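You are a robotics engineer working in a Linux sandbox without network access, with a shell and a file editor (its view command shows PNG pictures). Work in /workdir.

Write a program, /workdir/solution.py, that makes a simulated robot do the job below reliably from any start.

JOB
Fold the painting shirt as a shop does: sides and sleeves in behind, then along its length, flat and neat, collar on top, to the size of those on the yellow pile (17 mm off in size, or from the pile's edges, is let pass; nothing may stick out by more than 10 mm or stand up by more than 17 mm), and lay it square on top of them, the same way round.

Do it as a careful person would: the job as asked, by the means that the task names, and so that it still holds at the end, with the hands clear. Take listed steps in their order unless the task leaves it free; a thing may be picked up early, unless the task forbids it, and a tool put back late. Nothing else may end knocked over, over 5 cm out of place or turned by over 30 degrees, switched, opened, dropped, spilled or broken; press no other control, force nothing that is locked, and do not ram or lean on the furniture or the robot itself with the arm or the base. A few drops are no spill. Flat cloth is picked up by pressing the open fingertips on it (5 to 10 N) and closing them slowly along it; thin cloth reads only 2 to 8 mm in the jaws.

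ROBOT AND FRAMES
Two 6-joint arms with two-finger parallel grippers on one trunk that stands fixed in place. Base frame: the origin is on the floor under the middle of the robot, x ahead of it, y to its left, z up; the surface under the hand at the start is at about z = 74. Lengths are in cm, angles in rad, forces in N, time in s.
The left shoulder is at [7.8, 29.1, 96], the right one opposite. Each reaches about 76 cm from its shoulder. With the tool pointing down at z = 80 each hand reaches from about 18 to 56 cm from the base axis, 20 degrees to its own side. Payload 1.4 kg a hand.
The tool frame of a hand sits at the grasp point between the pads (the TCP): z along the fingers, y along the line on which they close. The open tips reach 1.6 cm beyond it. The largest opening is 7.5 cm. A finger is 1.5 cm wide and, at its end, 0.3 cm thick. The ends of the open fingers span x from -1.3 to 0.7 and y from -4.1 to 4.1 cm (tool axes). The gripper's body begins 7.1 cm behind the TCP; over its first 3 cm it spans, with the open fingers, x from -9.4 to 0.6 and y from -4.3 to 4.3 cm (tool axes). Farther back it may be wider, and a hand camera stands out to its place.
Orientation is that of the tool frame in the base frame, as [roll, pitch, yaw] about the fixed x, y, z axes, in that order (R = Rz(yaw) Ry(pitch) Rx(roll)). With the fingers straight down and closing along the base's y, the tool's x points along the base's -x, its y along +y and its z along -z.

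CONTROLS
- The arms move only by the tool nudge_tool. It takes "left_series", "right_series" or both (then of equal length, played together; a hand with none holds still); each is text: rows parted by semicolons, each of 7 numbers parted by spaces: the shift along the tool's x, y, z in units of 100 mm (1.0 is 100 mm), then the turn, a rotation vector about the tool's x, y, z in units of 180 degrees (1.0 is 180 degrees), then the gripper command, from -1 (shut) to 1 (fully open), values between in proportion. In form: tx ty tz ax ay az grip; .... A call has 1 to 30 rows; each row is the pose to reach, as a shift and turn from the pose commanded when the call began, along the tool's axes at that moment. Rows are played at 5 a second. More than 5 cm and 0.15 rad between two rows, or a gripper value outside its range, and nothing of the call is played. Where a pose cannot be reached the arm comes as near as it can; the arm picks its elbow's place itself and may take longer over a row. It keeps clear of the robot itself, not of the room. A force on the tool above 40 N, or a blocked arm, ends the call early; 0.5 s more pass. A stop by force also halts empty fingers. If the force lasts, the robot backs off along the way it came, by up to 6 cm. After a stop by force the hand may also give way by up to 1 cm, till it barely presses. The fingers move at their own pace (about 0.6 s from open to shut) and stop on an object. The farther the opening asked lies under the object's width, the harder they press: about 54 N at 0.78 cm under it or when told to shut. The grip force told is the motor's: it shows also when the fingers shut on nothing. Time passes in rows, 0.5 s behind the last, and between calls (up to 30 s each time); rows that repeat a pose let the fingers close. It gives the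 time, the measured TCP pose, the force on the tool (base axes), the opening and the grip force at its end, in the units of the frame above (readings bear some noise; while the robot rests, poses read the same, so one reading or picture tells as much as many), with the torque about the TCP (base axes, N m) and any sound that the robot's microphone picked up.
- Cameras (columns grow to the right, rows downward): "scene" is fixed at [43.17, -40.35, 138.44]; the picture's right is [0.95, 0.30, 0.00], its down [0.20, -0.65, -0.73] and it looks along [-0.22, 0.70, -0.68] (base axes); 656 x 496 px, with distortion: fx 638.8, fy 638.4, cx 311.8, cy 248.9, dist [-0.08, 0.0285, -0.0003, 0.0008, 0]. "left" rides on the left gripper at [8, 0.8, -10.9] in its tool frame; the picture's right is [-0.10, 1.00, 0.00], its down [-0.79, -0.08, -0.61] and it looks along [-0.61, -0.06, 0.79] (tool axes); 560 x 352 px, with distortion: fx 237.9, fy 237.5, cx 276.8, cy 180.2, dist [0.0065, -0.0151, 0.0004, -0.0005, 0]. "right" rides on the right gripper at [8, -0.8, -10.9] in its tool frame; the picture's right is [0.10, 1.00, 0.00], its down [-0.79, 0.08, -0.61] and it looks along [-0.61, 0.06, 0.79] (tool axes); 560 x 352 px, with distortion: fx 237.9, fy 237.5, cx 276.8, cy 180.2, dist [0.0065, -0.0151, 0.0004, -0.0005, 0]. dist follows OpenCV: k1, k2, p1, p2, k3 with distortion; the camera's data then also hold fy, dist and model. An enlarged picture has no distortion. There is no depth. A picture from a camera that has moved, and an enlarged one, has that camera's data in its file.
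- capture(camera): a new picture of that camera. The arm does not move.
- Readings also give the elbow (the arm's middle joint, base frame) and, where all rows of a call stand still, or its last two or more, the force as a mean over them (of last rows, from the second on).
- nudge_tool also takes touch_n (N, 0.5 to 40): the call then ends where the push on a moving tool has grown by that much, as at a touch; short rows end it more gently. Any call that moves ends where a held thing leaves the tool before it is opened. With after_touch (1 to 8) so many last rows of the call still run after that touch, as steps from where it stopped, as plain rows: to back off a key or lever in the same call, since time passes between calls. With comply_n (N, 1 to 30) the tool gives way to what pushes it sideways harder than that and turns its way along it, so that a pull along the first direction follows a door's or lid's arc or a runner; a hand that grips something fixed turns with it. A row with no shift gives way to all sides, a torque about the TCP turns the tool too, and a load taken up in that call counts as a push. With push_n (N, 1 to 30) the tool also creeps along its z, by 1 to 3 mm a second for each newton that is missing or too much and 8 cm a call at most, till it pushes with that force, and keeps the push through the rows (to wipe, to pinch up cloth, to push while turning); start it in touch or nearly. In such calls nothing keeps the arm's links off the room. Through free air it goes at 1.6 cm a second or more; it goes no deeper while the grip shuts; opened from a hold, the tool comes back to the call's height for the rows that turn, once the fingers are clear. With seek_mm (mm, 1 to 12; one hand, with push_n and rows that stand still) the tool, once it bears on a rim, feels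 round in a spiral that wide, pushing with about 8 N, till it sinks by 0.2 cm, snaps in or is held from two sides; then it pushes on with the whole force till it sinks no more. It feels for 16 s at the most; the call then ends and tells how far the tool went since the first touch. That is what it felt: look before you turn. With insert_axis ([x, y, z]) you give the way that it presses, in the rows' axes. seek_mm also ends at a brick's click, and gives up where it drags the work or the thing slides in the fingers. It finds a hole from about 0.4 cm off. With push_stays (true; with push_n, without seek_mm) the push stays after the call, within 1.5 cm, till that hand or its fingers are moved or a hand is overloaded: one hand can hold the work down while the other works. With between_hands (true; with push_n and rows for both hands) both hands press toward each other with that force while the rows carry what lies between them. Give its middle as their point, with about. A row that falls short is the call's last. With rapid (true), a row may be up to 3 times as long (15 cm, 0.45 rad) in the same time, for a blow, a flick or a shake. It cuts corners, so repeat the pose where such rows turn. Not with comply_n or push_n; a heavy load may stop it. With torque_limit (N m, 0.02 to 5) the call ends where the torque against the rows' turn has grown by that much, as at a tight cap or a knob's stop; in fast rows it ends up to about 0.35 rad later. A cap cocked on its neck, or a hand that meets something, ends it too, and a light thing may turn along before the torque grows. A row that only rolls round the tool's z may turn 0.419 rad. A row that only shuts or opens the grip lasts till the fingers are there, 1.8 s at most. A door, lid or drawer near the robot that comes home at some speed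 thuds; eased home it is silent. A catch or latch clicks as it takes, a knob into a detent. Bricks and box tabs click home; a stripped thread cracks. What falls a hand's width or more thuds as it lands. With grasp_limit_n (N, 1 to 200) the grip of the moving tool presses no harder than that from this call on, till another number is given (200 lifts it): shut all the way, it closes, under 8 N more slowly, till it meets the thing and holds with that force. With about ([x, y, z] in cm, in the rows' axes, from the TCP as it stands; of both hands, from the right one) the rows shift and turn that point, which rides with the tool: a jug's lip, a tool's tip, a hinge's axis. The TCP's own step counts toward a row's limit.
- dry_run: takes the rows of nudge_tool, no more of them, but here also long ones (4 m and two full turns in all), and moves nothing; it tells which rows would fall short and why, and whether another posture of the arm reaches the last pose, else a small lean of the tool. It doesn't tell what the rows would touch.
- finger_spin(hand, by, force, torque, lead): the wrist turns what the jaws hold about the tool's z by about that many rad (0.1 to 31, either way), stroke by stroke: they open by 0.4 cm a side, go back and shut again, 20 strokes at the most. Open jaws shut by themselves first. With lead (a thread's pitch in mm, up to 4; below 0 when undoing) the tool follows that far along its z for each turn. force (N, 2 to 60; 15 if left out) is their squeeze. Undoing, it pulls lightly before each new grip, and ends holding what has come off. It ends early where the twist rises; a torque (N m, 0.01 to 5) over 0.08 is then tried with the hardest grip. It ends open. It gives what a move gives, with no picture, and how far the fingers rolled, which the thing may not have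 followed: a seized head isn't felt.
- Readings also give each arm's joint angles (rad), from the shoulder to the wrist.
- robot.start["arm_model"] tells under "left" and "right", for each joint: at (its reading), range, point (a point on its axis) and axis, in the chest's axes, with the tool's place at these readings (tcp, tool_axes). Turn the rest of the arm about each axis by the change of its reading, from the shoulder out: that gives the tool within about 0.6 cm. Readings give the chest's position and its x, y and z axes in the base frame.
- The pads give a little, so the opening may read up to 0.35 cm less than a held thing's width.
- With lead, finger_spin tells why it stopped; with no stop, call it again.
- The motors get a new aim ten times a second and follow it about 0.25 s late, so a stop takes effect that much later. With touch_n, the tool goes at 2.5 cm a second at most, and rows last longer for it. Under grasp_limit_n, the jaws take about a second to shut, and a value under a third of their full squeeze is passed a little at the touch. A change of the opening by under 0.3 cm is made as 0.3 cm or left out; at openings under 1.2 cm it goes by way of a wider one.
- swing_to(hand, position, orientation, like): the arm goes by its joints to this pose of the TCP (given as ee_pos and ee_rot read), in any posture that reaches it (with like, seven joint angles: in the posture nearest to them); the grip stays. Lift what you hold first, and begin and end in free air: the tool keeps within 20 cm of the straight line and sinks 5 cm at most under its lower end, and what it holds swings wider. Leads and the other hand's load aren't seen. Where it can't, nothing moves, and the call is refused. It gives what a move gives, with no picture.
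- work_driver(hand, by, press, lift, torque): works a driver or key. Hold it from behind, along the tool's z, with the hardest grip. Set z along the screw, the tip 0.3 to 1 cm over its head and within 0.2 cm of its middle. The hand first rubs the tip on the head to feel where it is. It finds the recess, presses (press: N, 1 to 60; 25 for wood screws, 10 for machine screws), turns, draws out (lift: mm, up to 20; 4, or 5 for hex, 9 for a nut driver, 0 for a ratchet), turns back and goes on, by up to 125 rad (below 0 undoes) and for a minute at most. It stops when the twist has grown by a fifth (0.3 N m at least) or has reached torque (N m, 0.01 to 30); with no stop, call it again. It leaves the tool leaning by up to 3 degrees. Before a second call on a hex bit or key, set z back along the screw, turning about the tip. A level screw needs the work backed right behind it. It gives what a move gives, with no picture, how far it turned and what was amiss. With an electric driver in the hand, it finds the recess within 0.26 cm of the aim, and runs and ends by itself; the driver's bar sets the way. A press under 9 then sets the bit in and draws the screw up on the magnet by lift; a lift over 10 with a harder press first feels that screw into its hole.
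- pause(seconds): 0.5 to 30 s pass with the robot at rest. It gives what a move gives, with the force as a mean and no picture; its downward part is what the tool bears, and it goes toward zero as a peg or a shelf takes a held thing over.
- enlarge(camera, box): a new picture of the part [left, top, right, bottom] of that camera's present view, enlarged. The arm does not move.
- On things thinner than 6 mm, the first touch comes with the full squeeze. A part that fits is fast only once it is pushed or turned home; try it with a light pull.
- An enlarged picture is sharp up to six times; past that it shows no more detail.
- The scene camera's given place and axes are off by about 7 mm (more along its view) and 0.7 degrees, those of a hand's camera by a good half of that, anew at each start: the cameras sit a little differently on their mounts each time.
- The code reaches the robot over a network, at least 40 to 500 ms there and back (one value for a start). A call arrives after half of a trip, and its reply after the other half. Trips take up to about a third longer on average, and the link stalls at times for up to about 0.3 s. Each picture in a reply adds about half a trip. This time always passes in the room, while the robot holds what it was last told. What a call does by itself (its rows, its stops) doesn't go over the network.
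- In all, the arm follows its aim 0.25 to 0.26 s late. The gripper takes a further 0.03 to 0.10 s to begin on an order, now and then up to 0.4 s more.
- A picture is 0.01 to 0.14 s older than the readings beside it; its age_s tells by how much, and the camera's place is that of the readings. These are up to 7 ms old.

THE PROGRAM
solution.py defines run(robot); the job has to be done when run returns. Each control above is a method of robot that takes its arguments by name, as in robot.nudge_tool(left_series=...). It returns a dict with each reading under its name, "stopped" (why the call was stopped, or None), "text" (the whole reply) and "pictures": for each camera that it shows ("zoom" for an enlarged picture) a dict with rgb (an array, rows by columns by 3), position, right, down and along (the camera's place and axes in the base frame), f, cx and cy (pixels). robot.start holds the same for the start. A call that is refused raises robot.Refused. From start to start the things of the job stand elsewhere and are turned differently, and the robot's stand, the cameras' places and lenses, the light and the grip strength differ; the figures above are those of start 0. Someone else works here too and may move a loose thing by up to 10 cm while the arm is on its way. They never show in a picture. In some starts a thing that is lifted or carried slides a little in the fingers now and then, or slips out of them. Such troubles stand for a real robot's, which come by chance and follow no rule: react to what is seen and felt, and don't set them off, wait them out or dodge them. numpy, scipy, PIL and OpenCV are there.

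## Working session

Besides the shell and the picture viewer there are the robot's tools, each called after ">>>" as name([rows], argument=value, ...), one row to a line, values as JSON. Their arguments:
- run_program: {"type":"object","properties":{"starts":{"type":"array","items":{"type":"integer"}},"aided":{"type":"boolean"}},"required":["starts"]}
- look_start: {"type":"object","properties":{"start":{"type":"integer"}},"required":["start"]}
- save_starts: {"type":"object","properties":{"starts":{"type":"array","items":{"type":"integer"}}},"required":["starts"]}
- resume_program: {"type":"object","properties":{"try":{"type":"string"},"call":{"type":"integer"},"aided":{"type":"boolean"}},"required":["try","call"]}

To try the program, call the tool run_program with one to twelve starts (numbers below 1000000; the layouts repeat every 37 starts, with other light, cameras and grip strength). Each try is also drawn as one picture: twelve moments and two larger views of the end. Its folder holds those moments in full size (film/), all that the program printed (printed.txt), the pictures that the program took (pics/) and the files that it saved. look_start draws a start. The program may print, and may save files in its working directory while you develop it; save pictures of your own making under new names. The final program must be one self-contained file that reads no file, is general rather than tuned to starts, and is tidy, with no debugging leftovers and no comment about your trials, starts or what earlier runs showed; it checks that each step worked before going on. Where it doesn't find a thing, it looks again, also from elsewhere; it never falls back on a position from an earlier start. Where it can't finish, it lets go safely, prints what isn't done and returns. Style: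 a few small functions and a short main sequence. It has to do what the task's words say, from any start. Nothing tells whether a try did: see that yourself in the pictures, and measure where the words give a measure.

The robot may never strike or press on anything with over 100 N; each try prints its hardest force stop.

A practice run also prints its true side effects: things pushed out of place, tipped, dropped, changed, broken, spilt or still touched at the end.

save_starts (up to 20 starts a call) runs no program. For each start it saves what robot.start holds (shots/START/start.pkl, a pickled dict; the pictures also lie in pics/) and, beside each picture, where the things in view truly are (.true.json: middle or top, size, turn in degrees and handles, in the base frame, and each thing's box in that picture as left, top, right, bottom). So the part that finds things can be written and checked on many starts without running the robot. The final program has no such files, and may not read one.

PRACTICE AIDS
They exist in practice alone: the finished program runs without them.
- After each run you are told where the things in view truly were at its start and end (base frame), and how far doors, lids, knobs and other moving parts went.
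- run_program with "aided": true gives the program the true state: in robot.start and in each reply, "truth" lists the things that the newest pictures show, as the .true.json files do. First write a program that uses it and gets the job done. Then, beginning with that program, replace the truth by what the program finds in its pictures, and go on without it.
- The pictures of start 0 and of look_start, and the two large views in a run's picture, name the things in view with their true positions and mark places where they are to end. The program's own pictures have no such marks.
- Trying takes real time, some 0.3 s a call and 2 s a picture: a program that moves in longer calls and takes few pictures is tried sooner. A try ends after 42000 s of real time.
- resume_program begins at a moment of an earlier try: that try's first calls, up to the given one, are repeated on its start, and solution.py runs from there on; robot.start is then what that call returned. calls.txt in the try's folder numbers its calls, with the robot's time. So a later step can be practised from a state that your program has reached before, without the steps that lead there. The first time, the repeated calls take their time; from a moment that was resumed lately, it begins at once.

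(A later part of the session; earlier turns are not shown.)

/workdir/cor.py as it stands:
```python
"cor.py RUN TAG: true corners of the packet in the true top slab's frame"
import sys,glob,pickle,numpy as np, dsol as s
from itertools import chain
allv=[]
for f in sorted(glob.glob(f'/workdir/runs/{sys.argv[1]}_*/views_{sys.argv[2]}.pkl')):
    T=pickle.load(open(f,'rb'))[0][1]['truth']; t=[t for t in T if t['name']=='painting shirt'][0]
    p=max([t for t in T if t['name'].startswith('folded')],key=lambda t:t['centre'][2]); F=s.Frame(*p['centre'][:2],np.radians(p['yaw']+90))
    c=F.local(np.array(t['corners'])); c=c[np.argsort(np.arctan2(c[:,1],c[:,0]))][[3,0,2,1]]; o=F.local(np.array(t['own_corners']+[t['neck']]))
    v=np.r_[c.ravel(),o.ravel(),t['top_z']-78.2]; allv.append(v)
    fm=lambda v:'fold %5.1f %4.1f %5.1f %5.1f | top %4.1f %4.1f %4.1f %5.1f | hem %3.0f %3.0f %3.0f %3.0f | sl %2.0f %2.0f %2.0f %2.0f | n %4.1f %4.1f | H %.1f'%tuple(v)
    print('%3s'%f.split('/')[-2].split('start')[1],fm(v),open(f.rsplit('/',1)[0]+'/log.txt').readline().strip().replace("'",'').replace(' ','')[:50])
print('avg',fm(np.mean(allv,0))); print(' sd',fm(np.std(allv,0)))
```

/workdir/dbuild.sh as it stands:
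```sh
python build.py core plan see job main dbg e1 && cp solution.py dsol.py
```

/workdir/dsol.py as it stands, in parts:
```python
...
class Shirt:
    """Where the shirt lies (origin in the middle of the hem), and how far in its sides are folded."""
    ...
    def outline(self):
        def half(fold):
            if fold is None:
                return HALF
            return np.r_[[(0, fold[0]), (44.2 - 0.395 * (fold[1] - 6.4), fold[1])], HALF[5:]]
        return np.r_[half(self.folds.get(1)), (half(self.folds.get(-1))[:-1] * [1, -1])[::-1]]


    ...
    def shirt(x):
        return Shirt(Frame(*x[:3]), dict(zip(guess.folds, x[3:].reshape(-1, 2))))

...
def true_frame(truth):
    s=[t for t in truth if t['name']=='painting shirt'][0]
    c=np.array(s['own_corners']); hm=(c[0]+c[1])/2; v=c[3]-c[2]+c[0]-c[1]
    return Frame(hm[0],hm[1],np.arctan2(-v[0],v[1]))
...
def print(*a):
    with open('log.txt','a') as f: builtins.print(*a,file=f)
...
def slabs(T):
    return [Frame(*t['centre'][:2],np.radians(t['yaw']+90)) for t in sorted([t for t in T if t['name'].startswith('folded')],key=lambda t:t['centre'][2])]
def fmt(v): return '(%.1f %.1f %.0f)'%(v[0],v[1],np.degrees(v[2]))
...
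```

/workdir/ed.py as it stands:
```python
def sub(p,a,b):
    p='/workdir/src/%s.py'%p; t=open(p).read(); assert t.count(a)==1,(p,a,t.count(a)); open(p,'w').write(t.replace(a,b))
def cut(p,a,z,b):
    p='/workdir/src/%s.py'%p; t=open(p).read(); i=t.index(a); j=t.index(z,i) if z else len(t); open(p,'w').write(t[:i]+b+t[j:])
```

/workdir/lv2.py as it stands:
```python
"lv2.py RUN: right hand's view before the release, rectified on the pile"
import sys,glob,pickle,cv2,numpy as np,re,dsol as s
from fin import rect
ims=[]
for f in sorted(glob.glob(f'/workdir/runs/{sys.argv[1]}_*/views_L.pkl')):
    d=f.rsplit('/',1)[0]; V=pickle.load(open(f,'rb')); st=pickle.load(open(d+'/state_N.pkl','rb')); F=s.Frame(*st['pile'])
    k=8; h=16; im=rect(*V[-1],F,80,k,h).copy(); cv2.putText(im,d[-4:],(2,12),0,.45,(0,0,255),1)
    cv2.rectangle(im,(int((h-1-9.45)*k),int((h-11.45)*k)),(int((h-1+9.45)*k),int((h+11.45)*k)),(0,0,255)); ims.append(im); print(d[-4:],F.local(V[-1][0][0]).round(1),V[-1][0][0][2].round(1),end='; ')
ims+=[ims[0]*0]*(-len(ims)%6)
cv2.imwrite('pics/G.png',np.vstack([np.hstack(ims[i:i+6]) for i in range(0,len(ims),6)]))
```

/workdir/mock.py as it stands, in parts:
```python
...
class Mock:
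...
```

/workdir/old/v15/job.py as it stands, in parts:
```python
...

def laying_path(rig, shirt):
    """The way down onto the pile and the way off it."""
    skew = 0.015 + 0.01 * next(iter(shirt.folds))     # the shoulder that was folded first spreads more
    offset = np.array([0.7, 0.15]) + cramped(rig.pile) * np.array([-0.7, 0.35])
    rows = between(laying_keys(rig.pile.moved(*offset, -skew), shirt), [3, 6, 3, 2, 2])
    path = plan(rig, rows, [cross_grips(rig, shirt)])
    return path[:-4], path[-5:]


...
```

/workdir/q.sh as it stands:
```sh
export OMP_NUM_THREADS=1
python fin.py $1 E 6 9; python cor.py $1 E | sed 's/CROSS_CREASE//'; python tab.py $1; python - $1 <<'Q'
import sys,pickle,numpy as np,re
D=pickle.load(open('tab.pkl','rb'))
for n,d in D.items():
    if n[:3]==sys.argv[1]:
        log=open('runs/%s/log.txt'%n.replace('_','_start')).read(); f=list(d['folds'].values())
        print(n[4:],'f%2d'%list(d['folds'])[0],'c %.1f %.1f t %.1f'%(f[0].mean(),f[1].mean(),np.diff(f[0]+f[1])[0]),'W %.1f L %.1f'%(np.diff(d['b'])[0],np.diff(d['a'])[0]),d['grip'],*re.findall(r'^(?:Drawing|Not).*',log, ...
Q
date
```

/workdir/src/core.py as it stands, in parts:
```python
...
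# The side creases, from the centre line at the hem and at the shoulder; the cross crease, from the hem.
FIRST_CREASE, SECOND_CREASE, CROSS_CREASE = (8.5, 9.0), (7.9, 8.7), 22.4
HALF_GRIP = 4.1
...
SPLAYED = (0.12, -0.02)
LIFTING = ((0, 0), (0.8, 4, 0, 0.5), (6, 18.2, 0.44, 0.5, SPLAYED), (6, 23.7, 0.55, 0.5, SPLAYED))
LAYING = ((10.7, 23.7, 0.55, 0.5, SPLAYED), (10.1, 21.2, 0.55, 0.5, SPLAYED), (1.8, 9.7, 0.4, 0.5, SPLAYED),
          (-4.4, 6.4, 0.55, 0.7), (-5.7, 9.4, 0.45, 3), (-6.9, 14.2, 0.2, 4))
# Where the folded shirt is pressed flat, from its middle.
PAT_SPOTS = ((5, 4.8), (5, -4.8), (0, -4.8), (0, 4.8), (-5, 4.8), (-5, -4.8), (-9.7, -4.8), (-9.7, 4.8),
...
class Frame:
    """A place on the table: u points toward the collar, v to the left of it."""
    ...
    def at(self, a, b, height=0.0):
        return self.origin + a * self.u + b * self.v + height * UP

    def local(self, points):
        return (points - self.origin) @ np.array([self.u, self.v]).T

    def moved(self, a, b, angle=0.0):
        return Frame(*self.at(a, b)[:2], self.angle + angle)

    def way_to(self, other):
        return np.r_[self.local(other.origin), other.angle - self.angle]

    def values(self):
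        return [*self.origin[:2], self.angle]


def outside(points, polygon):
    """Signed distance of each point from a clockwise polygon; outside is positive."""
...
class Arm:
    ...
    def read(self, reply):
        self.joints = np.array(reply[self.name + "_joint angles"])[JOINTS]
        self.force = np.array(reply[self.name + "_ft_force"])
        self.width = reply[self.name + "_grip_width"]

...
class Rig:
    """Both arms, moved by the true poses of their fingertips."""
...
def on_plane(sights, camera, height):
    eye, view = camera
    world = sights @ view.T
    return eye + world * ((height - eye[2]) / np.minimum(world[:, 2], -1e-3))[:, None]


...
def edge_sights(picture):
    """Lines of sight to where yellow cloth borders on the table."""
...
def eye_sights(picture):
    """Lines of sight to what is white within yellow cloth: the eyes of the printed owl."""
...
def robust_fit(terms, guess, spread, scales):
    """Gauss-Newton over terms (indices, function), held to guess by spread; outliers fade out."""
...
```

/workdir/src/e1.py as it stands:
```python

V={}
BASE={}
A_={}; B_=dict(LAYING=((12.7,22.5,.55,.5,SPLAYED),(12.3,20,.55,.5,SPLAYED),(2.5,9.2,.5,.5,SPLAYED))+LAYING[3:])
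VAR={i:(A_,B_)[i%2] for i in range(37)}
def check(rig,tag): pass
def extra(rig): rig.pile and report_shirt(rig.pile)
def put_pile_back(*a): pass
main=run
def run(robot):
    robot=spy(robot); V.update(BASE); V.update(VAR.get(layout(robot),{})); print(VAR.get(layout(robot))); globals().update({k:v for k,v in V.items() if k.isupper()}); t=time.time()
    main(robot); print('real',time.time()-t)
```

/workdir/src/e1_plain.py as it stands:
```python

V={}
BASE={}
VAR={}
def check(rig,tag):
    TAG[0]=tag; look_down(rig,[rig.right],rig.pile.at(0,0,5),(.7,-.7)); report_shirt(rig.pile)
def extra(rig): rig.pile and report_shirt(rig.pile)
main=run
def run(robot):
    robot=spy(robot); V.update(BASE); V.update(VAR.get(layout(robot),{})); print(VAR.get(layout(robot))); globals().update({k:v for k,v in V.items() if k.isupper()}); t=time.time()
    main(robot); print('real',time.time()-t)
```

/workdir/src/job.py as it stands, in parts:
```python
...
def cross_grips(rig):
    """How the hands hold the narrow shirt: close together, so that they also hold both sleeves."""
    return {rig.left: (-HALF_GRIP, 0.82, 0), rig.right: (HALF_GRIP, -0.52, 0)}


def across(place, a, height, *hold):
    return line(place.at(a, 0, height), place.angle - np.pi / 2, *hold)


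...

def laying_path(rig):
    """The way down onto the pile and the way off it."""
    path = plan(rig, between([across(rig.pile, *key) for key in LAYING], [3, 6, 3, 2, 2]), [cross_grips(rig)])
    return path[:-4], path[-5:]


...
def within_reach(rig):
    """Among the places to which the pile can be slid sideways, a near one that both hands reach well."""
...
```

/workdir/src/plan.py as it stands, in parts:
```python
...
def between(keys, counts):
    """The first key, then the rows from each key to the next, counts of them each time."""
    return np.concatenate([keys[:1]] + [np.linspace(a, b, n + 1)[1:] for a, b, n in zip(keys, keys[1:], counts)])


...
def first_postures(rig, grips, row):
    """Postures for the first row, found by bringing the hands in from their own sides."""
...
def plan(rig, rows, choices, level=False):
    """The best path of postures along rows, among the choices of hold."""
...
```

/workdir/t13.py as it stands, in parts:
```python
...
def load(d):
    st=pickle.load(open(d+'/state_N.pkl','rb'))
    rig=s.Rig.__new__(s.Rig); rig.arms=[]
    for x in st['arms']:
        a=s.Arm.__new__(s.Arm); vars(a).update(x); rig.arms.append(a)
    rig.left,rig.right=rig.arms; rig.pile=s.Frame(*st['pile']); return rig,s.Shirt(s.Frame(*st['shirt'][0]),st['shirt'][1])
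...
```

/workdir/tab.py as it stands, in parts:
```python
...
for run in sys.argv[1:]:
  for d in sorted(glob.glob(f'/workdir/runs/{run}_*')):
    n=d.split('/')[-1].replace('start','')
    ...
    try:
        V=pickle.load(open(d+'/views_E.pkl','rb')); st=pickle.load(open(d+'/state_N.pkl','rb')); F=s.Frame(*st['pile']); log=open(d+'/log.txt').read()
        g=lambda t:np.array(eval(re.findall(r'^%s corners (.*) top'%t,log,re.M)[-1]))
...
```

>>> run_program(starts=[5032,5033,5035,5037,5038,5039,5040,5042,5045,5049,5051,5056], aided=true)

```text
start 5032: the program ran to its end; ended at 240 s after 156 calls; force stops 0; side effects: sh pile was pushed out of place; picture: runs/061_start5032/film.png
truly, at the start (base frame, cm): painting shirt middle [44.9, 9.9, 74.2], its own corners (two of the hem, then the upper outer ends) [[18.2, 20.0, 74.2], [26.8, -12.2, 74.2], [62.5, -11.6, 74.3], [49.5, 37.2, 74.3]], the middle of its top edge [64.5, 15.1, 74.2], 100% lying open; folded painting shirt middle [33.3, -36.1, 77.1], turned -114.0 degrees; folded painting shirt middle [34.2, -35.6, 75.0], turned -116.0 degrees
truly, at the end (base frame, cm): painting shirt middle [35.1, -30.4, 79.3], its own corners (two of the hem, then the upper outer ends) [[44.6, -29.6, 78.8], [44.3, -31.7, 78.5], [38.2, -26.4, 79.4], [37.9, -35.8, 79.1]], the middle of its top edge [46.0, -31.1, 78.3], 25% lying open; folded painting shirt middle [35.6, -30.5, 77.1], turned -96.0 degrees; folded painting shirt middle [36.5, -30.9, 75.0], turned -97.0 degrees

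start 5033: the program ran to its end; ended at 276 s after 157 calls; force stops 0; side effects: sh pile was pushed out of place; picture: runs/061_start5033/film.png
truly, at the start (base frame, cm): painting shirt middle [42.0, -0.6, 74.2], its own corners (two of the hem, then the upper outer ends) [[19.7, 17.1, 74.2], [18.1, -16.1, 74.2], [52.2, -26.4, 74.3], [54.7, 24.0, 74.3]], the middle of its top edge [62.3, -1.6, 74.2], 100% lying open; folded painting shirt middle [41.2, -46.1, 77.1], turned -103.0 degrees; folded painting shirt middle [42.2, -46.2, 75.0], turned -105.0 degrees
truly, at the end (base frame, cm): painting shirt middle [39.3, -31.6, 79.2], its own corners (two of the hem, then the upper outer ends) [[46.6, -24.1, 78.9], [49.6, -29.4, 79.1], [39.9, -26.1, 79.5], [46.1, -33.5, 79.2]], the middle of its top edge [49.3, -27.4, 79.0], 27% lying open; folded painting shirt middle [39.8, -31.4, 77.1], turned -65.0 degrees; folded painting shirt middle [40.5, -31.2, 75.0], turned -66.0 degrees

start 5035: the program ran to its end; ended at 325 s after 157 calls; force stops 0; side effects: sh pile was pushed out of place; picture: runs/061_start5035/film.png
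truly, at the start (base frame, cm): painting shirt middle [43.5, -10.2, 74.2], its own corners (two of the hem, then the upper outer ends) [[19.5, 5.2, 74.2], [21.3, -28.1, 74.2], [56.4, -34.7, 74.3], [53.6, 15.7, 74.3]], the middle of its top edge [63.8, -9.0, 74.2], 100% lying open; folded painting shirt middle [36.2, -46.3, 77.1], turned -106.0 degrees; folded painting shirt middle [37.2, -46.2, 75.0], turned -108.0 degrees
truly, at the end (base frame, cm): painting shirt middle [36.9, -33.4, 79.4], its own corners (two of the hem, then the upper outer ends) [[46.1, -27.2, 78.4], [47.3, -34.8, 78.6], [37.7, -26.6, 79.6], [43.1, -38.5, 79.6]], the middle of its top edge [47.4, -29.3, 78.3], 25% lying open; folded painting shirt middle [37.4, -33.3, 77.1], turned -76.0 degrees; folded painting shirt middle [38.4, -32.4, 75.0], turned -76.0 degrees

start 5037: the program ran to its end; ended at 337 s after 157 calls; force stops 0; side effects: sh pile was pushed out of place; picture: runs/061_start5037/film.png
truly, at the start (base frame, cm): painting shirt middle [52.3, -6.6, 74.2], its own corners (two of the hem, then the upper outer ends) [[27.1, 6.8, 74.2], [31.6, -26.2, 74.2], [67.1, -30.1, 74.3], [60.3, 19.9, 74.3]], the middle of its top edge [72.4, -3.9, 74.2], 100% lying open; folded painting shirt middle [40.0, -48.8, 77.1], turned -114.0 degrees; folded painting shirt middle [40.9, -48.4, 75.0], turned -117.0 degrees
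truly, at the end (base frame, cm): painting shirt middle [42.0, -30.4, 79.3], its own corners (two of the hem, then the upper outer ends) [[51.6, -23.9, 79.1], [53.2, -30.2, 78.8], [42.0, -26.0, 79.4], [46.1, -34.4, 79.2]], the middle of its top edge [52.6, -27.7, 78.6], 25% lying open; folded painting shirt middle [42.5, -30.2, 77.1], turned -72.0 degrees; folded painting shirt middle [43.4, -29.5, 75.0], turned -72.0 degrees

start 5038: the program ran to its end; ended at 271 s after 156 calls; force stops 0; side effects: sh pile was pushed out of place; picture: runs/061_start5038/film.png
truly, at the start (base frame, cm): painting shirt middle [46.9, 5.5, 74.2], its own corners (two of the hem, then the upper outer ends) [[24.2, 22.7, 74.2], [23.3, -10.5, 74.2], [57.7, -20.0, 74.3], [59.0, 30.4, 74.3]], the middle of its top edge [67.2, 5.0, 74.2], 100% lying open; folded painting shirt middle [44.1, -38.4, 77.1], turned -95.0 degrees; folded painting shirt middle [45.1, -38.5, 75.0], turned -97.0 degrees
truly, at the end (base frame, cm): painting shirt middle [43.4, -29.4, 79.4], its own corners (two of the hem, then the upper outer ends) [[52.2, -23.7, 78.3], [54.4, -31.4, 78.5], [44.8, -25.6, 79.7], [48.6, -34.4, 79.9]], the middle of its top edge [54.3, -28.9, 78.6], 26% lying open; folded painting shirt middle [44.4, -29.3, 77.1], turned -82.0 degrees; folded painting shirt middle [45.6, -28.3, 75.0], turned -83.0 degrees

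start 5039: the program ran to its end; ended at 243 s after 140 calls; force stops 0; side effects: none; picture: runs/061_start5039/film.png
truly, at the start (base frame, cm): painting shirt middle [44.4, 13.0, 74.2], its own corners (two of the hem, then the upper outer ends) [[22.4, 31.1, 74.2], [20.2, -2.1, 74.2], [54.2, -13.0, 74.3], [57.5, 37.4, 74.3]], the middle of its top edge [64.7, 11.6, 74.2], 100% lying open; folded painting shirt middle [32.8, -21.8, 77.1], turned -91.0 degrees; folded painting shirt middle [33.8, -21.7, 75.0], turned -94.0 degrees
truly, at the end (base frame, cm): painting shirt middle [32.3, -21.9, 79.2], its own corners (two of the hem, then the upper outer ends) [[43.2, -19.5, 78.6], [43.1, -23.2, 79.2], [36.4, -16.5, 79.1], [34.6, -27.2, 79.5]], the middle of its top edge [43.2, -22.4, 79.4], 26% lying open; folded painting shirt middle [32.8, -21.8, 77.1], turned -91.0 degrees; folded painting shirt middle [33.8, -21.7, 75.0], turned -94.0 degrees

start 5040: the program ran to its end; ended at 275 s after 157 calls; force stops 0; side effects: sh pile was pushed out of place; picture: runs/061_start5040/film.png
truly, at the start (base frame, cm): painting shirt middle [47.2, 1.3, 74.2], its own corners (two of the hem, then the upper outer ends) [[19.1, 6.1, 74.2], [33.6, -23.8, 74.2], [68.5, -16.4, 74.3], [46.5, 29.0, 74.3]], the middle of its top edge [65.4, 10.1, 74.2], 100% lying open; folded painting shirt middle [34.0, -45.3, 77.1], turned -120.0 degrees; folded painting shirt middle [34.8, -45.0, 75.0], turned -123.0 degrees
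truly, at the end (base frame, cm): painting shirt middle [38.0, -30.6, 79.3], its own corners (two of the hem, then the upper outer ends) [[47.4, -26.5, 78.9], [48.8, -32.6, 78.9], [40.8, -24.1, 79.7], [43.5, -35.2, 79.3]], the middle of its top edge [49.0, -30.0, 78.3], 27% lying open; folded painting shirt middle [38.3, -30.6, 77.1], turned -84.0 degrees; folded painting shirt middle [39.4, -29.8, 75.0], turned -84.0 degrees

start 5042: the program ran to its end; ended at 249 s after 147 calls; force stops 0; side effects: none; picture: runs/061_start5042/film.png
truly, at the start (base frame, cm): painting shirt middle [43.8, 2.5, 74.2], its own corners (two of the hem, then the upper outer ends) [[22.2, 21.2, 74.2], [19.3, -12.0, 74.2], [53.0, -23.6, 74.3], [57.4, 26.7, 74.3]], the middle of its top edge [64.0, 0.8, 74.2], 100% lying open; folded painting shirt middle [37.6, -37.9, 77.1], turned -73.0 degrees; folded painting shirt middle [38.6, -36.8, 75.0], turned -76.0 degrees
truly, at the end (base frame, cm): painting shirt middle [35.5, -34.8, 79.3], its own corners (two of the hem, then the upper outer ends) [[44.1, -29.5, 78.8], [43.5, -33.9, 79.9], [36.6, -29.4, 79.4], [41.0, -38.7, 79.3]], the middle of its top edge [45.9, -32.4, 78.3], 27% lying open; folded painting shirt middle [36.4, -35.0, 77.1], turned -74.0 degrees; folded painting shirt middle [37.3, -34.1, 75.0], turned -76.0 degrees

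start 5045: the program ran to its end; ended at 280 s after 150 calls; force stops 0; side effects: sh pile was pushed out of place; picture: runs/061_start5045/film.png
truly, at the start (base frame, cm): painting shirt middle [49.1, 2.1, 74.2], its own corners (two of the hem, then the upper outer ends) [[24.5, 16.5, 74.2], [27.6, -16.7, 74.2], [62.9, -22.0, 74.3], [58.2, 28.3, 74.3]], the middle of its top edge [69.3, 4.0, 74.2], 100% lying open; folded painting shirt middle [37.8, -43.6, 77.1], turned -78.0 degrees; folded painting shirt middle [38.8, -42.4, 75.0], turned -80.0 degrees
truly, at the end (base frame, cm): painting shirt middle [35.8, -34.4, 79.3], its own corners (two of the hem, then the upper outer ends) [[44.7, -27.1, 78.8], [46.9, -34.6, 78.6], [37.3, -30.5, 79.4], [40.7, -38.5, 79.1]], the middle of its top edge [45.8, -31.5, 78.5], 26% lying open; folded painting shirt middle [36.0, -34.7, 77.1], turned -76.0 degrees; folded painting shirt middle [37.0, -33.9, 75.0], turned -76.0 degrees

start 5049: the program ran to its end; ended at 260 s after 159 calls; force stops 0; side effects: sh pile was pushed out of place; picture: runs/061_start5049/film.png
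truly, at the start (base frame, cm): painting shirt middle [46.2, 0.1, 74.2], its own corners (two of the hem, then the upper outer ends) [[19.0, 8.8, 74.2], [29.3, -22.9, 74.2], [64.8, -20.4, 74.3], [49.3, 27.6, 74.3]], the middle of its top edge [65.5, 6.3, 74.2], 100% lying open; folded painting shirt middle [34.7, -46.4, 77.1], turned -107.0 degrees; folded painting shirt middle [35.7, -46.3, 75.0], turned -109.0 degrees
truly, at the end (base frame, cm): painting shirt middle [35.2, -34.1, 79.3], its own corners (two of the hem, then the upper outer ends) [[43.3, -30.4, 79.4], [45.8, -32.9, 78.7], [37.1, -28.8, 79.8], [39.1, -40.1, 79.0]], the middle of its top edge [46.0, -32.1, 78.7], 25% lying open; folded painting shirt middle [36.2, -33.6, 77.1], turned -78.0 degrees; folded painting shirt middle [37.2, -32.7, 75.0], turned -78.0 degrees

start 5051: the program ran to its end; ended at 267 s after 154 calls; force stops 0; side effects: sh pile was pushed out of place; picture: runs/061_start5051/film.png
truly, at the start (base frame, cm): painting shirt middle [50.9, 6.9, 74.2], its own corners (two of the hem, then the upper outer ends) [[25.8, 20.3, 74.2], [30.2, -12.7, 74.2], [65.6, -16.6, 74.3], [58.9, 33.4, 74.3]], the middle of its top edge [71.0, 9.6, 74.2], 100% lying open; folded painting shirt middle [40.7, -43.8, 77.1], turned -68.0 degrees; folded painting shirt middle [41.5, -43.0, 75.0], turned -71.0 degrees
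truly, at the end (base frame, cm): painting shirt middle [37.1, -35.7, 79.3], its own corners (two of the hem, then the upper outer ends) [[47.0, -28.7, 78.9], [47.8, -34.3, 79.0], [37.5, -31.8, 79.5], [42.1, -41.1, 79.1]], the middle of its top edge [46.8, -31.5, 79.5], 25% lying open; folded painting shirt middle [36.9, -35.6, 77.1], turned -71.0 degrees; folded painting shirt middle [38.0, -34.9, 75.0], turned -71.0 degrees

start 5056: the program ran to its end; ended at 304 s after 171 calls; force stops 0; side effects: sh pile was pushed out of place; picture: runs/061_start5056/film.png
truly, at the start (base frame, cm): painting shirt middle [47.0, 6.8, 74.2], its own corners (two of the hem, then the upper outer ends) [[20.0, 16.0, 74.2], [29.7, -15.9, 74.2], [65.3, -14.0, 74.3], [50.6, 34.3, 74.3]], the middle of its top edge [66.4, 12.7, 74.2], 100% lying open; folded painting shirt middle [29.8, -37.6, 77.1], turned -81.0 degrees; folded painting shirt middle [30.9, -36.4, 75.0], turned -83.0 degrees
truly, at the end (base frame, cm): painting shirt middle [29.3, -21.5, 79.4], its own corners (two of the hem, then the upper outer ends) [[39.4, -21.1, 78.6], [38.0, -26.5, 78.3], [31.6, -17.3, 79.6], [32.2, -26.7, 79.4]], the middle of its top edge [40.6, -21.1, 78.3], 24% lying open; folded painting shirt middle [29.6, -22.2, 77.1], turned -94.0 degrees; folded painting shirt middle [30.7, -22.4, 75.0], turned -94.0 degrees
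```

```bash
cd /workdir && sed -i 's/\[:50\]/[:22]/' cor.py && bash q.sh 061
```

```text
5032 fold -10.8  7.8  -9.4  -9.1 | top  8.9  9.3 11.5  -7.1 | hem   9   2   9  -0 | sl  2  4  3 -5 | n 10.4  0.5 | H 3.1 {}
5033 fold -11.0  7.1 -10.0  -9.0 | top  8.3 10.2 10.6  -8.1 | hem   9   4  10  -2 | sl  2  5  5 -5 | n 10.3 -0.4 | H 2.8 {LAYING:((12.7,22.5,0.
5035 fold -10.5  7.0  -9.4  -9.0 | top  9.5  9.4 11.6  -6.5 | hem  10   4   9  -4 | sl  2  6  4 -6 | n 10.7  1.5 | H 3.1 {LAYING:((12.7,22.5,0.
5037 fold  -9.8  7.9 -10.1  -8.3 | top  9.6  7.9 10.2  -8.4 | hem  11   3  10  -3 | sl  1  4  2 -5 | n 10.4 -0.7 | H 2.9 {LAYING:((12.7,22.5,0.
5038 fold -10.8  7.8  -9.9  -9.0 | top  8.9  8.8  9.6  -8.7 | hem   9   4  10  -3 | sl  1  4  3 -6 | n  9.9 -1.0 | H 3.2 {}
5039 fold -10.4  7.9 -10.0  -8.1 | top 10.6  7.4  8.2  -9.9 | hem  10   2  10  -1 | sl  4  5  2 -5 | n 10.4 -0.4 | H 2.9 {LAYING:((12.7,22.5,0.
5040 fold -10.4  7.8  -9.9  -8.6 | top  9.7  9.3 10.2  -9.3 | hem   9   3  10  -3 | sl  3  6  5 -5 | n 10.7 -0.5 | H 2.6 {}
5042 fold -11.0  7.9 -10.3  -8.2 | top  8.9  9.7 10.4  -8.1 | hem   9   3   7  -1 | sl  2  5  3 -5 | n  9.8 -0.1 | H 2.8 {}
5045 fold -10.6  7.6  -9.2  -8.7 | top  9.3  9.6 10.7  -8.1 | hem  10   5  11  -3 | sl  2  4  4 -5 | n 10.3  0.7 | H 2.8 {LAYING:((12.7,22.5,0.
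5049 fold -10.7  7.7 -10.5  -8.6 | top  9.1  7.8  9.6  -8.6 | hem   8   2  10  -1 | sl  2  5  1 -7 | n  9.9 -0.6 | H 3.2 {LAYING:((12.7,22.5,0.
5051 fold  -9.3  8.1  -9.8  -8.2 | top 10.0  8.5 10.5  -8.0 | hem  12   3  11  -2 | sl  2  3  3 -7 | n 10.7  0.7 | H 3.0 {LAYING:((12.7,22.5,0.
5056 fold -10.6  8.0  -9.1  -7.8 | top  9.6  9.8 10.7  -7.2 | hem  10   2   9  -4 | sl  2  5  3 -4 | n 10.9  1.9 | H 3.3 {}
avg fold -10.5  7.7  -9.8  -8.6 | top  9.4  9.0 10.3  -8.2 | hem  10   3  10  -2 | sl  2  5  3 -5 | n 10.4  0.1 | H 3.0
 sd fold   0.5  0.3   0.4   0.4 | top  0.6  0.9  0.9   0.9 | hem   1   1   1   1 | sl  1  1  1  1 | n  0.3  0.9 | H 0.2
225
5032 f 1 c 8.5 8.2 t -0.8 W 18.1 L 22.6 (0.74, 0.67)
5033 f 1 c 8.9 8.1 t 0.4 W 19.5 L 23.4 (0.7, 0.7)
5035 f 1 c 8.4 8.1 t -0.1 W 18.9 L 22.8 (0.72, 0.72)
5037 f 1 c 8.5 8.2 t -0.7 W 18.5 L 23.5 (0.7, 0.85)
5038 f 1 c 8.4 8.8 t -0.3 W 18.6 L 22.1 (0.73, 0.66)
5039 f-1 c 8.4 8.0 t 0.4 W 18.3 L 22.4 (0.86, 0.7)
5040 f 1 c 9.0 8.2 t 0.6 W 18.9 L 23.0 (0.68, 0.68)
5042 f 1 c 8.7 8.1 t 0.8 W 18.5 L 22.4 (0.7, 0.66)
5045 f 1 c 8.2 8.3 t -0.6 W 18.8 L 22.8 (0.7, 0.73)
5049 f 1 c 8.2 8.5 t 0.3 W 18.4 L 22.1 (0.73, 0.77)
5051 f 1 c 8.4 8.3 t -1.6 W 18.5 L 23.6 (0.81, 0.74)
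5056 f 1 c 8.1 8.6 t -1.9 W 18.7 L 22.8 (0.72, 0.78)
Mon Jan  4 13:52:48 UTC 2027
```

View /workdir/pics/C.png

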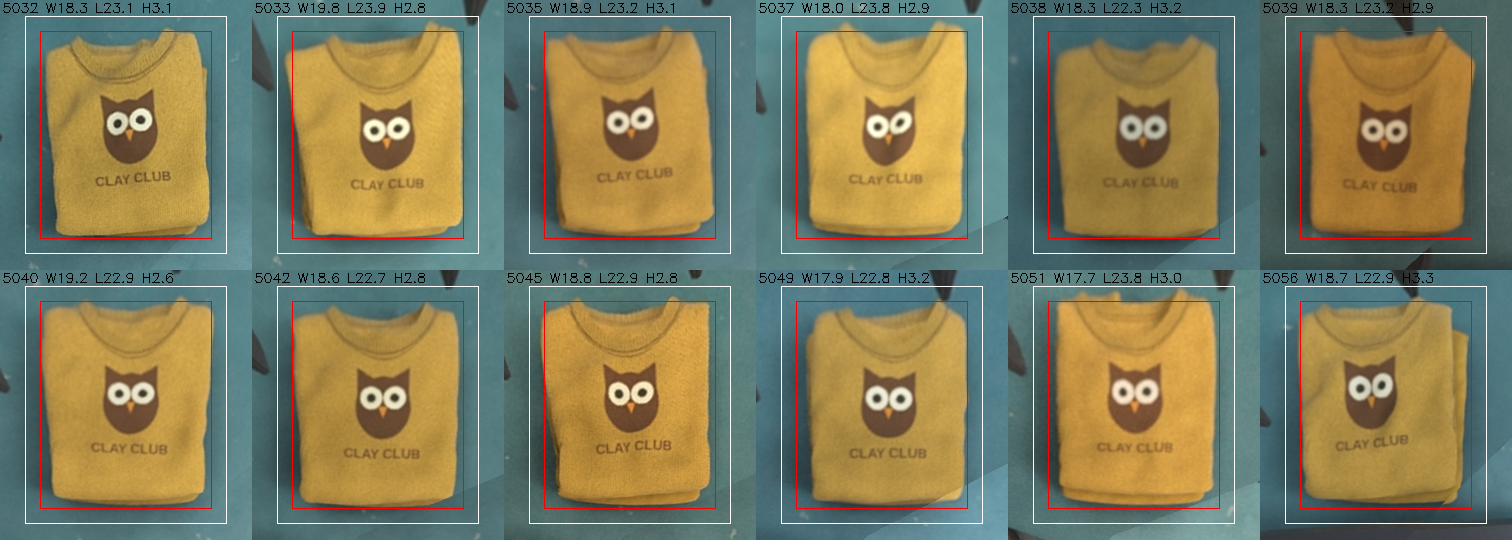

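```bash
cd /workdir && export OMP_NUM_THREADS=1; cat > ga.py <<'P'
"ga.py RUNS: halves' poses at the deep grip against the final pose"
import sys,glob,pickle,re,os,numpy as np,dsol as s
R={}
for run in sys.argv[1:]:
  for d in sorted(glob.glob(f'/workdir/runs/{run}_*')):
    try: cam,p=pickle.load(open(d+'/views_G.pkl','rb'))[-1]; T=pickle.load(open(d+'/views_E.pkl','rb'))[0][1]['truth']
    except Exception: continue
    st=pickle.load(open(d+'/state_N.pkl','rb')); S=s.Shirt(s.Frame(*st['shirt'][0]),st['shirt'][1]); l,r=S.folds[1],S.folds[-1]
    C=S.place.moved(22.3,(l-r).mean()/2,np.diff(l-r)[0]/86)
    P=s.on_plane(s.edge_sights(p),cam,74.7); q=C.local(P); ok=(abs(q)<[19,12]).all(1); f=[]
    for sg in (1,-1):
        pts=P[ok&(sg*q[:,0]>9)]
        fr=lambda x:C.moved(sg*13,0).moved(*x).moved(-sg*13,0).moved(*C.way_to(S.place))
        x=s.robust_fit([(np.arange(3),lambda x:s.outside(fr(x).local(pts),S.outline()))],np.array([-sg*8.3,0,0]),np.array([3,2,.2]),(3,2,1,.5,.3,.3))
        f+=[x[0],x[1],np.degrees(x[2])]
    t=[t for t in T if t['name']=='painting shirt'][0]; F=s.slabs(T)[-1]
    c=F.local(np.array(t['corners'])); c=c[np.argsort(np.arctan2(c[:,1],c[:,0]))][[3,0,2,1]]; o=F.local(np.array(t['own_corners']+[t['neck']]))
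    first=next(iter(S.folds)); sk=(0.015+0.01*first)*(run<'061')+(0.017+0.03*first)*(run>'061'); off=.15*(run!='061')
    nb=C.local(S.place.at(43.5,0))[1]
    y=[c[2:,1].mean()+sk*10-off,o[4,1]+sk*10-off-nb,c[:2,1].mean()-sk*10-off,o[:2,1].mean()+sk*10-off,o[4,0],c[:2,0].mean(),o[:2,0].mean()]
    R[d[-13:]]=f+y+[first]; print(d[-4:],'collar %5.1f %4.1f %3.0f hem %4.1f %4.1f %3.0f | b top %4.1f neck %4.1f fold %4.1f hem %4.1f | a %4.1f %5.1f %4.1f f%d'%tuple(R[d[-13:]]))
A=np.array(list(R.values())); np.set_printoptions(linewidth=150,suppress=True); print(A.mean(0).round(2),A.std(0).round(2),sep='\n'); print(np.corrcoef(A.T)[6:13].round(2)); pickle.dump(R,open('ga.pkl','wb'))
P
python ga.py 059 060 061
```

```text
1134 collar  -8.4 -1.7  -0 hem  8.4 -0.3  -9 | b top  1.1 neck  0.6 fold -0.8 hem  0.6 | a 10.4 -10.0  6.0 f1
1145 collar  -7.5 -0.9  -0 hem  7.5 -0.4   1 | b top -0.1 neck -0.0 fold -0.5 hem -0.7 | a 11.9  -9.7  8.7 f1
1146 collar  -8.0 -0.6   2 hem  7.6  0.2  -2 | b top -0.4 neck -1.3 fold -1.7 hem  0.4 | a  9.5 -10.6  8.0 f1
1149 collar  -9.0 -1.3   2 hem  7.9 -0.8   6 | b top -0.3 neck -0.5 fold  0.4 hem -1.2 | a 10.6 -11.2  7.0 f1
1151 collar  -8.9 -0.7  -2 hem  8.2  0.5  -6 | b top -0.2 neck -0.4 fold  0.2 hem -0.3 | a 11.3  -9.5  9.1 f-1
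1156 collar  -7.7 -1.0  -0 hem  7.3 -0.3  -4 | b top  0.8 neck  0.9 fold -0.6 hem  0.6 | a  9.7 -10.2  7.3 f1
1158 collar  -7.1 -0.5   0 hem  8.0 -0.5   4 | b top  0.8 neck  0.3 fold -0.1 hem  0.9 | a 10.5 -11.4  6.8 f1
1161 collar  -9.4  0.2  -0 hem  7.5 -0.4  -5 | b top -0.3 neck -0.8 fold -1.2 hem  1.0 | a 10.7 -10.0  9.5 f1
1162 collar  -7.8 -1.4   4 hem  8.3 -0.2   1 | b top  0.2 neck  0.5 fold -1.6 hem  2.0 | a 11.0 -10.1  7.2 f1
1163 collar  -8.9 -2.2   6 hem  7.1 -0.8  -1 | b top  1.2 neck  1.0 fold  0.1 hem  0.0 | a 10.8 -11.0  7.2 f1
1165 collar  -7.7 -0.4  -0 hem  8.7 -0.3  -4 | b top  0.3 neck  0.4 fold -0.5 hem -0.9 | a 11.0  -9.9  7.2 f1
1169 collar  -9.5 -1.9  -2 hem  7.7 -0.7  -2 | b top -1.4 neck -1.7 fold -0.2 hem -1.3 | a 10.0 -10.4  8.7 f1
1134 collar  -9.3 -1.0  -1 hem  8.5 -1.2  -3 | b top -0.3 neck -1.0 fold -0.8 hem -0.7 | a 10.1 -10.6  8.9 f1
1145 collar  -8.3 -0.5  -4 hem  8.1 -1.4  -9 | b top  0.1 neck -0.9 fold -0.8 hem  0.2 | a 10.8  -9.6  9.3 f1
1146 collar  -8.2 -0.7   5 hem  7.8 -0.1  -0 | b top  1.3 neck  0.6 fold -1.5 hem  1.1 | a 10.0 -10.4  9.7 f1
1149 collar  -8.0 -1.8  -1 hem  8.7 -1.0  -9 | b top -0.2 neck -1.2 fold  0.1 hem  0.2 | a 10.7 -10.2  8.3 f1
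1151 collar  -8.0 -0.8   2 hem  7.4  0.2   2 | b top  0.1 neck  0.1 fold -0.4 hem  0.7 | a 11.0  -9.7  9.3 f-1
1156 collar  -8.7 -0.6   2 hem  7.8 -0.5  -2 | b top  1.1 neck  0.0 fold  0.1 hem  0.3 | a  9.6 -10.9  9.3 f1
1158 collar  -7.1 -0.8   7 hem  7.5  0.7   2 | b top  1.3 neck  1.6 fold  0.1 hem  1.6 | a 10.4 -10.7  8.9 f1
1161 collar  -8.0 -0.2   0 hem  8.2 -1.1 -10 | b top  0.7 neck  0.1 fold -1.0 hem  1.5 | a 10.9 -10.5  8.9 f1
1162 collar  -8.0 -0.9  -2 hem  7.3  0.1  -0 | b top  0.1 neck -0.5 fold  0.3 hem  0.4 | a 10.0 -10.4  9.2 f1
1163 collar  -8.6 -1.4   1 hem  7.4 -0.5  -4 | b top -0.3 neck -1.2 fold -0.7 hem  0.1 | a 10.8  -9.7  9.4 f1
1165 collar  -7.8 -0.8   5 hem  7.2  0.2   3 | b top -1.0 neck -1.9 fold -0.1 hem  2.4 | a 11.1  -9.4  9.2 f1
1169 collar  -8.5 -0.9   5 hem  7.7 -0.6  -1 | b top  1.6 neck  1.7 fold  0.2 hem  1.5 | a 10.1 -10.1  9.9 f1
5032 collar  -8.2 -1.5   4 hem  7.5  0.0  -3 | b top  1.1 neck  1.2 fold -0.7 hem  0.8 | a 10.4 -10.1  8.8 f1
5033 collar  -8.7 -1.3  -1 hem  8.0 -0.3  -5 | b top  1.1 neck  0.0 fold -1.0 hem  0.7 | a 10.3 -10.5  9.5 f1
5035 collar  -8.5 -1.1   2 hem  8.2 -1.1  -3 | b top  1.4 neck  0.9 fold -1.0 hem -0.0 | a 10.7  -9.9  9.6 f1
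5037 collar  -9.2 -1.5  -1 hem  8.1  0.2  -3 | b top -0.2 neck -0.5 fold -0.2 hem -0.1 | a 10.4  -9.9 10.4 f1
5038 collar  -8.8 -1.1   2 hem  7.6 -0.5  -2 | b top  0.1 neck -0.2 fold -0.6 hem  0.5 | a  9.9 -10.3  9.1 f1
5039 collar  -8.4 -0.7  -8 hem  7.3 -0.4  -8 | b top -1.2 neck -1.3 fold -0.1 hem  0.6 | a 10.4 -10.2 10.3 f-1
5040 collar  -8.6 -1.3  -3 hem  7.8 -0.6  -4 | b top  0.0 neck -0.6 fold -0.4 hem  0.0 | a 10.7 -10.1  9.9 f1
5042 collar  -8.2 -0.9  -0 hem  6.9  0.2  -1 | b top  0.8 neck  0.2 fold -0.1 hem  1.1 | a  9.8 -10.6  8.0 f1
5045 collar  -8.9 -1.4   2 hem  7.0 -0.5  -0 | b top  0.8 neck  0.7 fold -0.6 hem  1.4 | a 10.3  -9.9 10.4 f1
5049 collar  -8.4 -0.6  -1 hem  5.8  0.7  12 | b top -0.4 neck -0.8 fold -0.5 hem  0.2 | a  9.9 -10.6  8.6 f1
5051 collar  -8.8 -0.8   1 hem  5.8 -0.2   9 | b top  0.2 neck  0.2 fold -0.0 hem  0.5 | a 10.7  -9.5 11.3 f1
5056 collar  -9.5 -1.1   2 hem  7.9 -0.0   1 | b top  1.3 neck  1.6 fold  0.1 hem -1.0 | a 10.9  -9.8  9.2 f1
[ -8.41  -1.01   0.83   7.66  -0.33  -1.63   0.31  -0.06  -0.44   0.42  10.48 -10.22   8.83   0.83]
[0.6  0.49 3.02 0.63 0.51 4.66 0.76 0.92 0.53 0.84 0.52 0.47 1.13 0.55]
[[ 0.18 -0.06  0.52  0.12 -0.03 -0.02  1.    0.9  -0.04  0.24 -0.13 -0.2  -0.11  0.3 ]
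 [ 0.18 -0.09  0.55  0.02  0.12  0.12  0.9   1.    0.05  0.18  0.01 -0.1  -0.11  0.15]
 [-0.09 -0.2  -0.05 -0.2   0.12  0.25 -0.04  0.05  1.   -0.24  0.09 -0.12  0.06 -0.2 ]
 [ 0.47  0.23  0.37 -0.21  0.25  0.    0.24  0.18 -0.24  1.   -0.1   0.06  0.12  0.03]
 [ 0.12  0.01  0.01  0.21 -0.13 -0.08 -0.13  0.01  0.09 -0.1   1.    0.51  0.   -0.25]
 [-0.08  0.06 -0.13  0.    0.09 -0.21 -0.2  -0.1  -0.12  0.06  0.51  1.    0.44 -0.25]
 [-0.33  0.2  -0.15 -0.31  0.05  0.04 -0.11 -0.11  0.06  0.12  0.    0.44  1.   -0.2 ]]
```

```bash
cd /workdir && export OMP_NUM_THREADS=1; cat > la.py <<'P'
"la.py RUNS: view before the release against the final pose"
import sys,glob,pickle,re,os,numpy as np,dsol as s
R=[]
for run in sys.argv[1:]:
  for d in sorted(glob.glob(f'/workdir/runs/{run}_*')):
    try: cam,p=pickle.load(open(d+'/views_L.pkl','rb'))[-1]; T=pickle.load(open(d+'/views_E.pkl','rb'))[0][1]['truth']
    except Exception: continue
    F=s.Frame(*pickle.load(open(d+'/state_N.pkl','rb'))['pile'])
    q=F.local(s.on_plane(s.edge_sights(p),cam,80.5)); top=q[(q[:,0]>2)&(q[:,0]<15)&(abs(q[:,1])<13)]; e=F.local(s.on_plane(s.eye_sights(p),cam,80.5)); e=e[np.linalg.norm(e,axis=1)<6].mean(0)
    q=F.local(s.on_plane(s.edge_sights(p),cam,77.3)); pr=q[(q[:,0]<-7)&(q[:,0]>-12)&(abs(q[:,1]+8.5)<2.5)]
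    t=[t for t in T if t['name']=='painting shirt'][0]; G=s.slabs(T)[-1]
    c=G.local(np.array(t['corners'])); c=c[np.argsort(np.arctan2(c[:,1],c[:,0]))][[3,0,2,1]]
    lo,hi=np.percentile(top[:,1],(2,98)); R.append([lo,hi,(lo+hi)/2,e[1],pr[:,1].min() if len(pr) else -8.5,c[2:,1].mean(),c[:2,1].mean(),c[2,1],c[3,1]])
A=np.array(R); np.set_printoptions(linewidth=150,suppress=True); print(A.mean(0).round(2),A.std(0).round(2),sep='\n'); print(np.corrcoef(A.T)[5:].round(2))
for cols in ([2],[2,3],[0,1,3,4]):
    X=np.c_[A[:,cols],np.ones(len(A))]; w=np.linalg.lstsq(X,A[:,5],rcond=None)[0]; print(cols,w.round(2),np.std(A[:,5]-X@w).round(2))
P
python la.py 059 060 061; python lv2.py 061 >/dev/null
```

```text
[-9.2   8.2  -0.5  -0.26 -8.86  0.25 -0.18  8.97 -8.47]
[0.63 0.8  0.54 0.59 0.34 0.76 0.55 0.97 0.99]
[[ 0.32  0.21  0.34  0.25 -0.29  1.   -0.07  0.78  0.78]
 [-0.19  0.08 -0.05  0.29 -0.32 -0.07  1.    0.06 -0.18]
 [-0.13  0.05 -0.04  0.08 -0.09  0.78  0.06  1.    0.22]
 [ 0.63  0.29  0.57  0.31 -0.35  0.78 -0.18  0.22  1.  ]]
[2] [0.48 0.5 ] 0.72
[2, 3] [0.42 0.23 0.53] 0.7
[0, 1, 3, 4] [ 0.44  0.06  0.06 -0.78 -3.01] 0.67
```

View /workdir/pics/G.png

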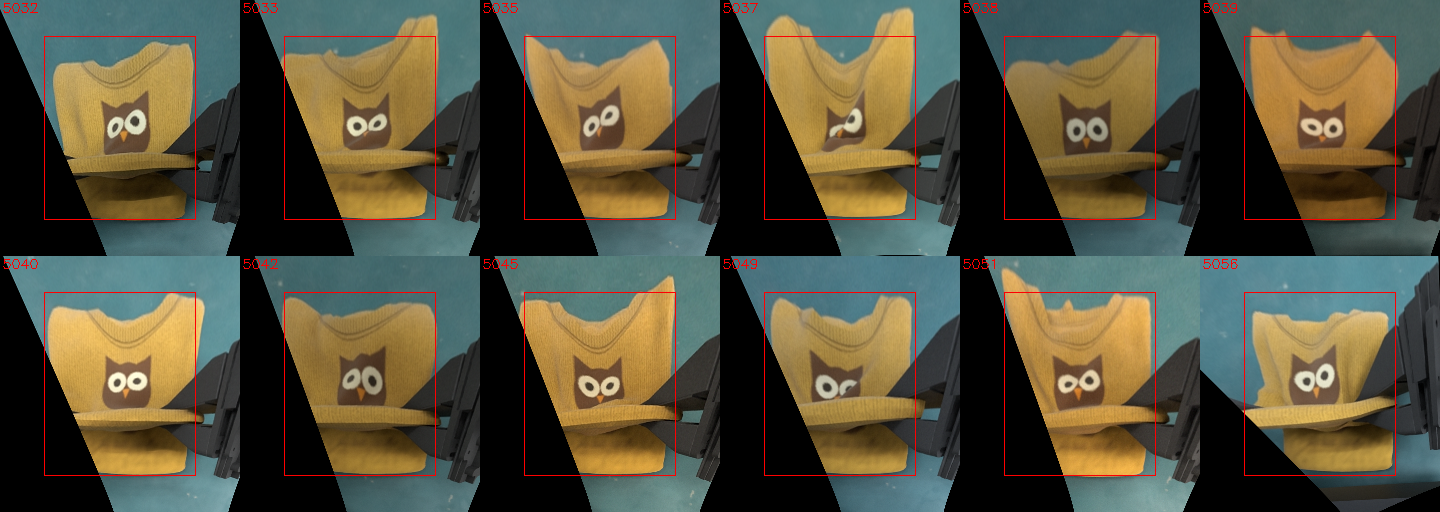

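```bash
cd /workdir && export OMP_NUM_THREADS=1; python - <<'P'
from ed import *
sub('core',"(8.5, 9.0), (7.9, 8.7), 22.4","(8.3, 9.1), (7.7, 8.8), 22.2")
cut('core',"LAYING = (","# Where the folded shirt is pressed",'''LAYING = ((10.3, 23.7, 0.55, 0.5, SPLAYED), (9.7, 21.2, 0.55, 0.5, SPLAYED), (1.4, 9.7, 0.4, 0.5, SPLAYED),
          (-4.8, 6.4, 0.55, 0.7), (-6.1, 9.4, 0.45, 3), (-7.3, 14.2, 0.2, 4))
''')
cut('job',"def laying_path","    return path[:-4], path[-5:]",'''def laying_path(rig, shirt):
    """The way down onto the pile and the way off it."""
    skew = 0.014 + 0.028 * next(iter(shirt.folds))     # the shirt hangs toward the side that was folded first
    keys = [across(rig.pile.moved(0, 0, -skew), *key) for key in LAYING]
    path = plan(rig, between(keys, [3, 6, 3, 2, 2]), [cross_grips(rig)])
''')
t=open('src/job.py').read().replace('laying_path(rig)','laying_path(rig, shirt)'); open('src/job.py','w').write(t)
P
cp src/e1_plain.py src/e1.py; bash dbuild.sh; cat > wr.py <<'P'
import mock,dsol as s,numpy as np,sys
for i in range(37):
    m=mock.Mock(i); rig=s.Rig(m); rig.pile=s.slabs(m.start['truth'])[-1]
    e=lambda:[s.first_postures(rig,s.cross_grips(rig),s.across(rig.pile,*s.LAYING[k]))[1].round(1).item() for k in (0,3)]
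    print(i,s.fmt(rig.pile.values()),e(),end=' ')
    for _ in range(2):
        g=s.within_reach(rig)
        if g is rig.pile: break
        rig.pile=g; print('->',s.fmt(g.values()),e(),end=' ')
    print(flush=True)
P
timeout 560 python wr.py
```

```text
0 (33.4 -36.1 -24) [2.1, 1.6] -> (35.6 -26.4 -2) [0.0, 0.1] 
1 (41.3 -46.1 -13) [31.9, 2.4] -> (41.0 -33.1 16) [0.0, 0.1] 
2 (32.7 -49.2 5) [12.2, 4.4] -> (32.5 -33.2 -4) [0.0, 0.2] 
3 (36.2 -46.3 -16) [24.5, 0.5] -> (36.6 -33.3 13) [0.0, 0.1] 
4 (38.6 -28.6 30) [0.0, 0.3] 
5 (40.0 -48.8 -24) [46.1, 8.5] -> (41.0 -29.8 18) [0.0, 0.1] 
6 (44.1 -38.4 -5) [8.0, 0.1] -> (43.1 -28.5 17) [0.0, 0.1] 
7 (32.8 -21.8 -1) [0.0, 0.1] 
8 (34.0 -45.3 -30) [26.8, 1.1] -> (37.4 -29.7 5) [0.0, 0.1] 
9 (33.3 -33.7 9) [0.0, 0.9] -> (33.0 -29.7 0) [0.0, 0.1] 
10 (37.6 -37.9 17) [0.2, 0.3] -> (36.6 -34.0 13) [0.0, 0.1] 
11 (49.5 -32.7 12) [0.9, 0.1] -> (48.0 -25.9 12) [0.0, 0.1] 
12 (42.4 -41.3 -18) [22.1, 0.2] -> (43.2 -28.3 11) [0.0, 0.1] 
13 (37.8 -43.6 12) [1.0, 0.4] -> (35.7 -33.8 12) [0.0, 0.1] 
14 (45.3 -45.6 -24) [46.5, 6.9] -> (47.5 -23.7 12) [0.0, 0.1] 
15 (38.0 -46.0 0) [14.9, 0.5] -> (36.4 -33.1 14) [0.0, 0.1] 
16 (31.0 -31.7 0) [0.0, 1.9] -> (31.5 -24.7 -8) [0.0, 1.1] 
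17 (34.7 -46.4 -17) [22.8, 0.4] -> (35.3 -33.4 12) [0.0, 0.1] 
18 (45.1 -35.5 -7) [4.3, 0.1] -> (44.4 -25.5 15) [0.0, 0.1] 
19 (40.7 -43.8 22) [1.0, 1.4] -> (37.9 -34.2 11) [0.0, 0.1] 
20 (36.1 -37.0 3) [0.3, 0.1] -> (35.6 -33.0 12) [0.0, 0.1] 
21 (41.0 -35.5 30) [0.5, 0.5] -> (39.3 -31.9 21) [0.0, 0.1] 
22 (32.9 -40.6 -22) [5.0, 1.6] -> (34.8 -30.8 0) [0.0, 0.1] 
23 (31.0 -32.4 0) [0.0, 1.9] -> (31.5 -25.4 -8) [0.0, 1.1] 
24 (29.8 -37.6 9) [0.0, 3.7] -> (29.6 -30.6 -6) [0.0, 2.5] -> (30.8 -20.7 -6) [0.0, 1.6] 
25 (35.4 -41.6 13) [0.5, 0.4] -> (34.1 -34.7 9) [0.0, 0.1] 
26 (31.2 -41.9 15) [0.3, 3.6] -> (30.5 -31.9 -7) [0.0, 1.8] -> (31.7 -22.0 -7) [0.0, 0.9] 
27 (39.0 -41.1 -3) [4.1, 0.1] -> (38.4 -34.1 12) [0.0, 0.1] 
28 (37.7 -42.9 22) [0.6, 0.7] -> (34.9 -33.3 11) [0.0, 0.1] 
29 (31.8 -35.1 -19) [0.8, 2.1] -> (33.2 -28.2 -4) [0.0, 0.1] 
30 (33.6 -38.9 6) [0.3, 0.2] -> (33.3 -34.9 4) [0.0, 0.1] 
31 (37.5 -32.8 6) [0.0, 0.1] 
32 (33.0 -45.5 -27) [23.7, 0.9] -> (35.9 -32.8 2) [0.0, 0.1] 
33 (34.3 -43.5 -2) [2.5, 0.1] -> (33.7 -33.5 9) [0.0, 0.1] 
34 (34.5 -37.1 -16) [1.6, 0.1] -> (35.5 -30.2 -1) [0.0, 0.1] 
35 (39.8 -34.8 -12) [1.8, 0.1] -> (40.3 -27.8 3) [0.0, 0.1] 
36 (44.0 -39.5 26) [0.8, 0.5] -> (41.4 -33.0 18) [0.0, 0.1] 
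```

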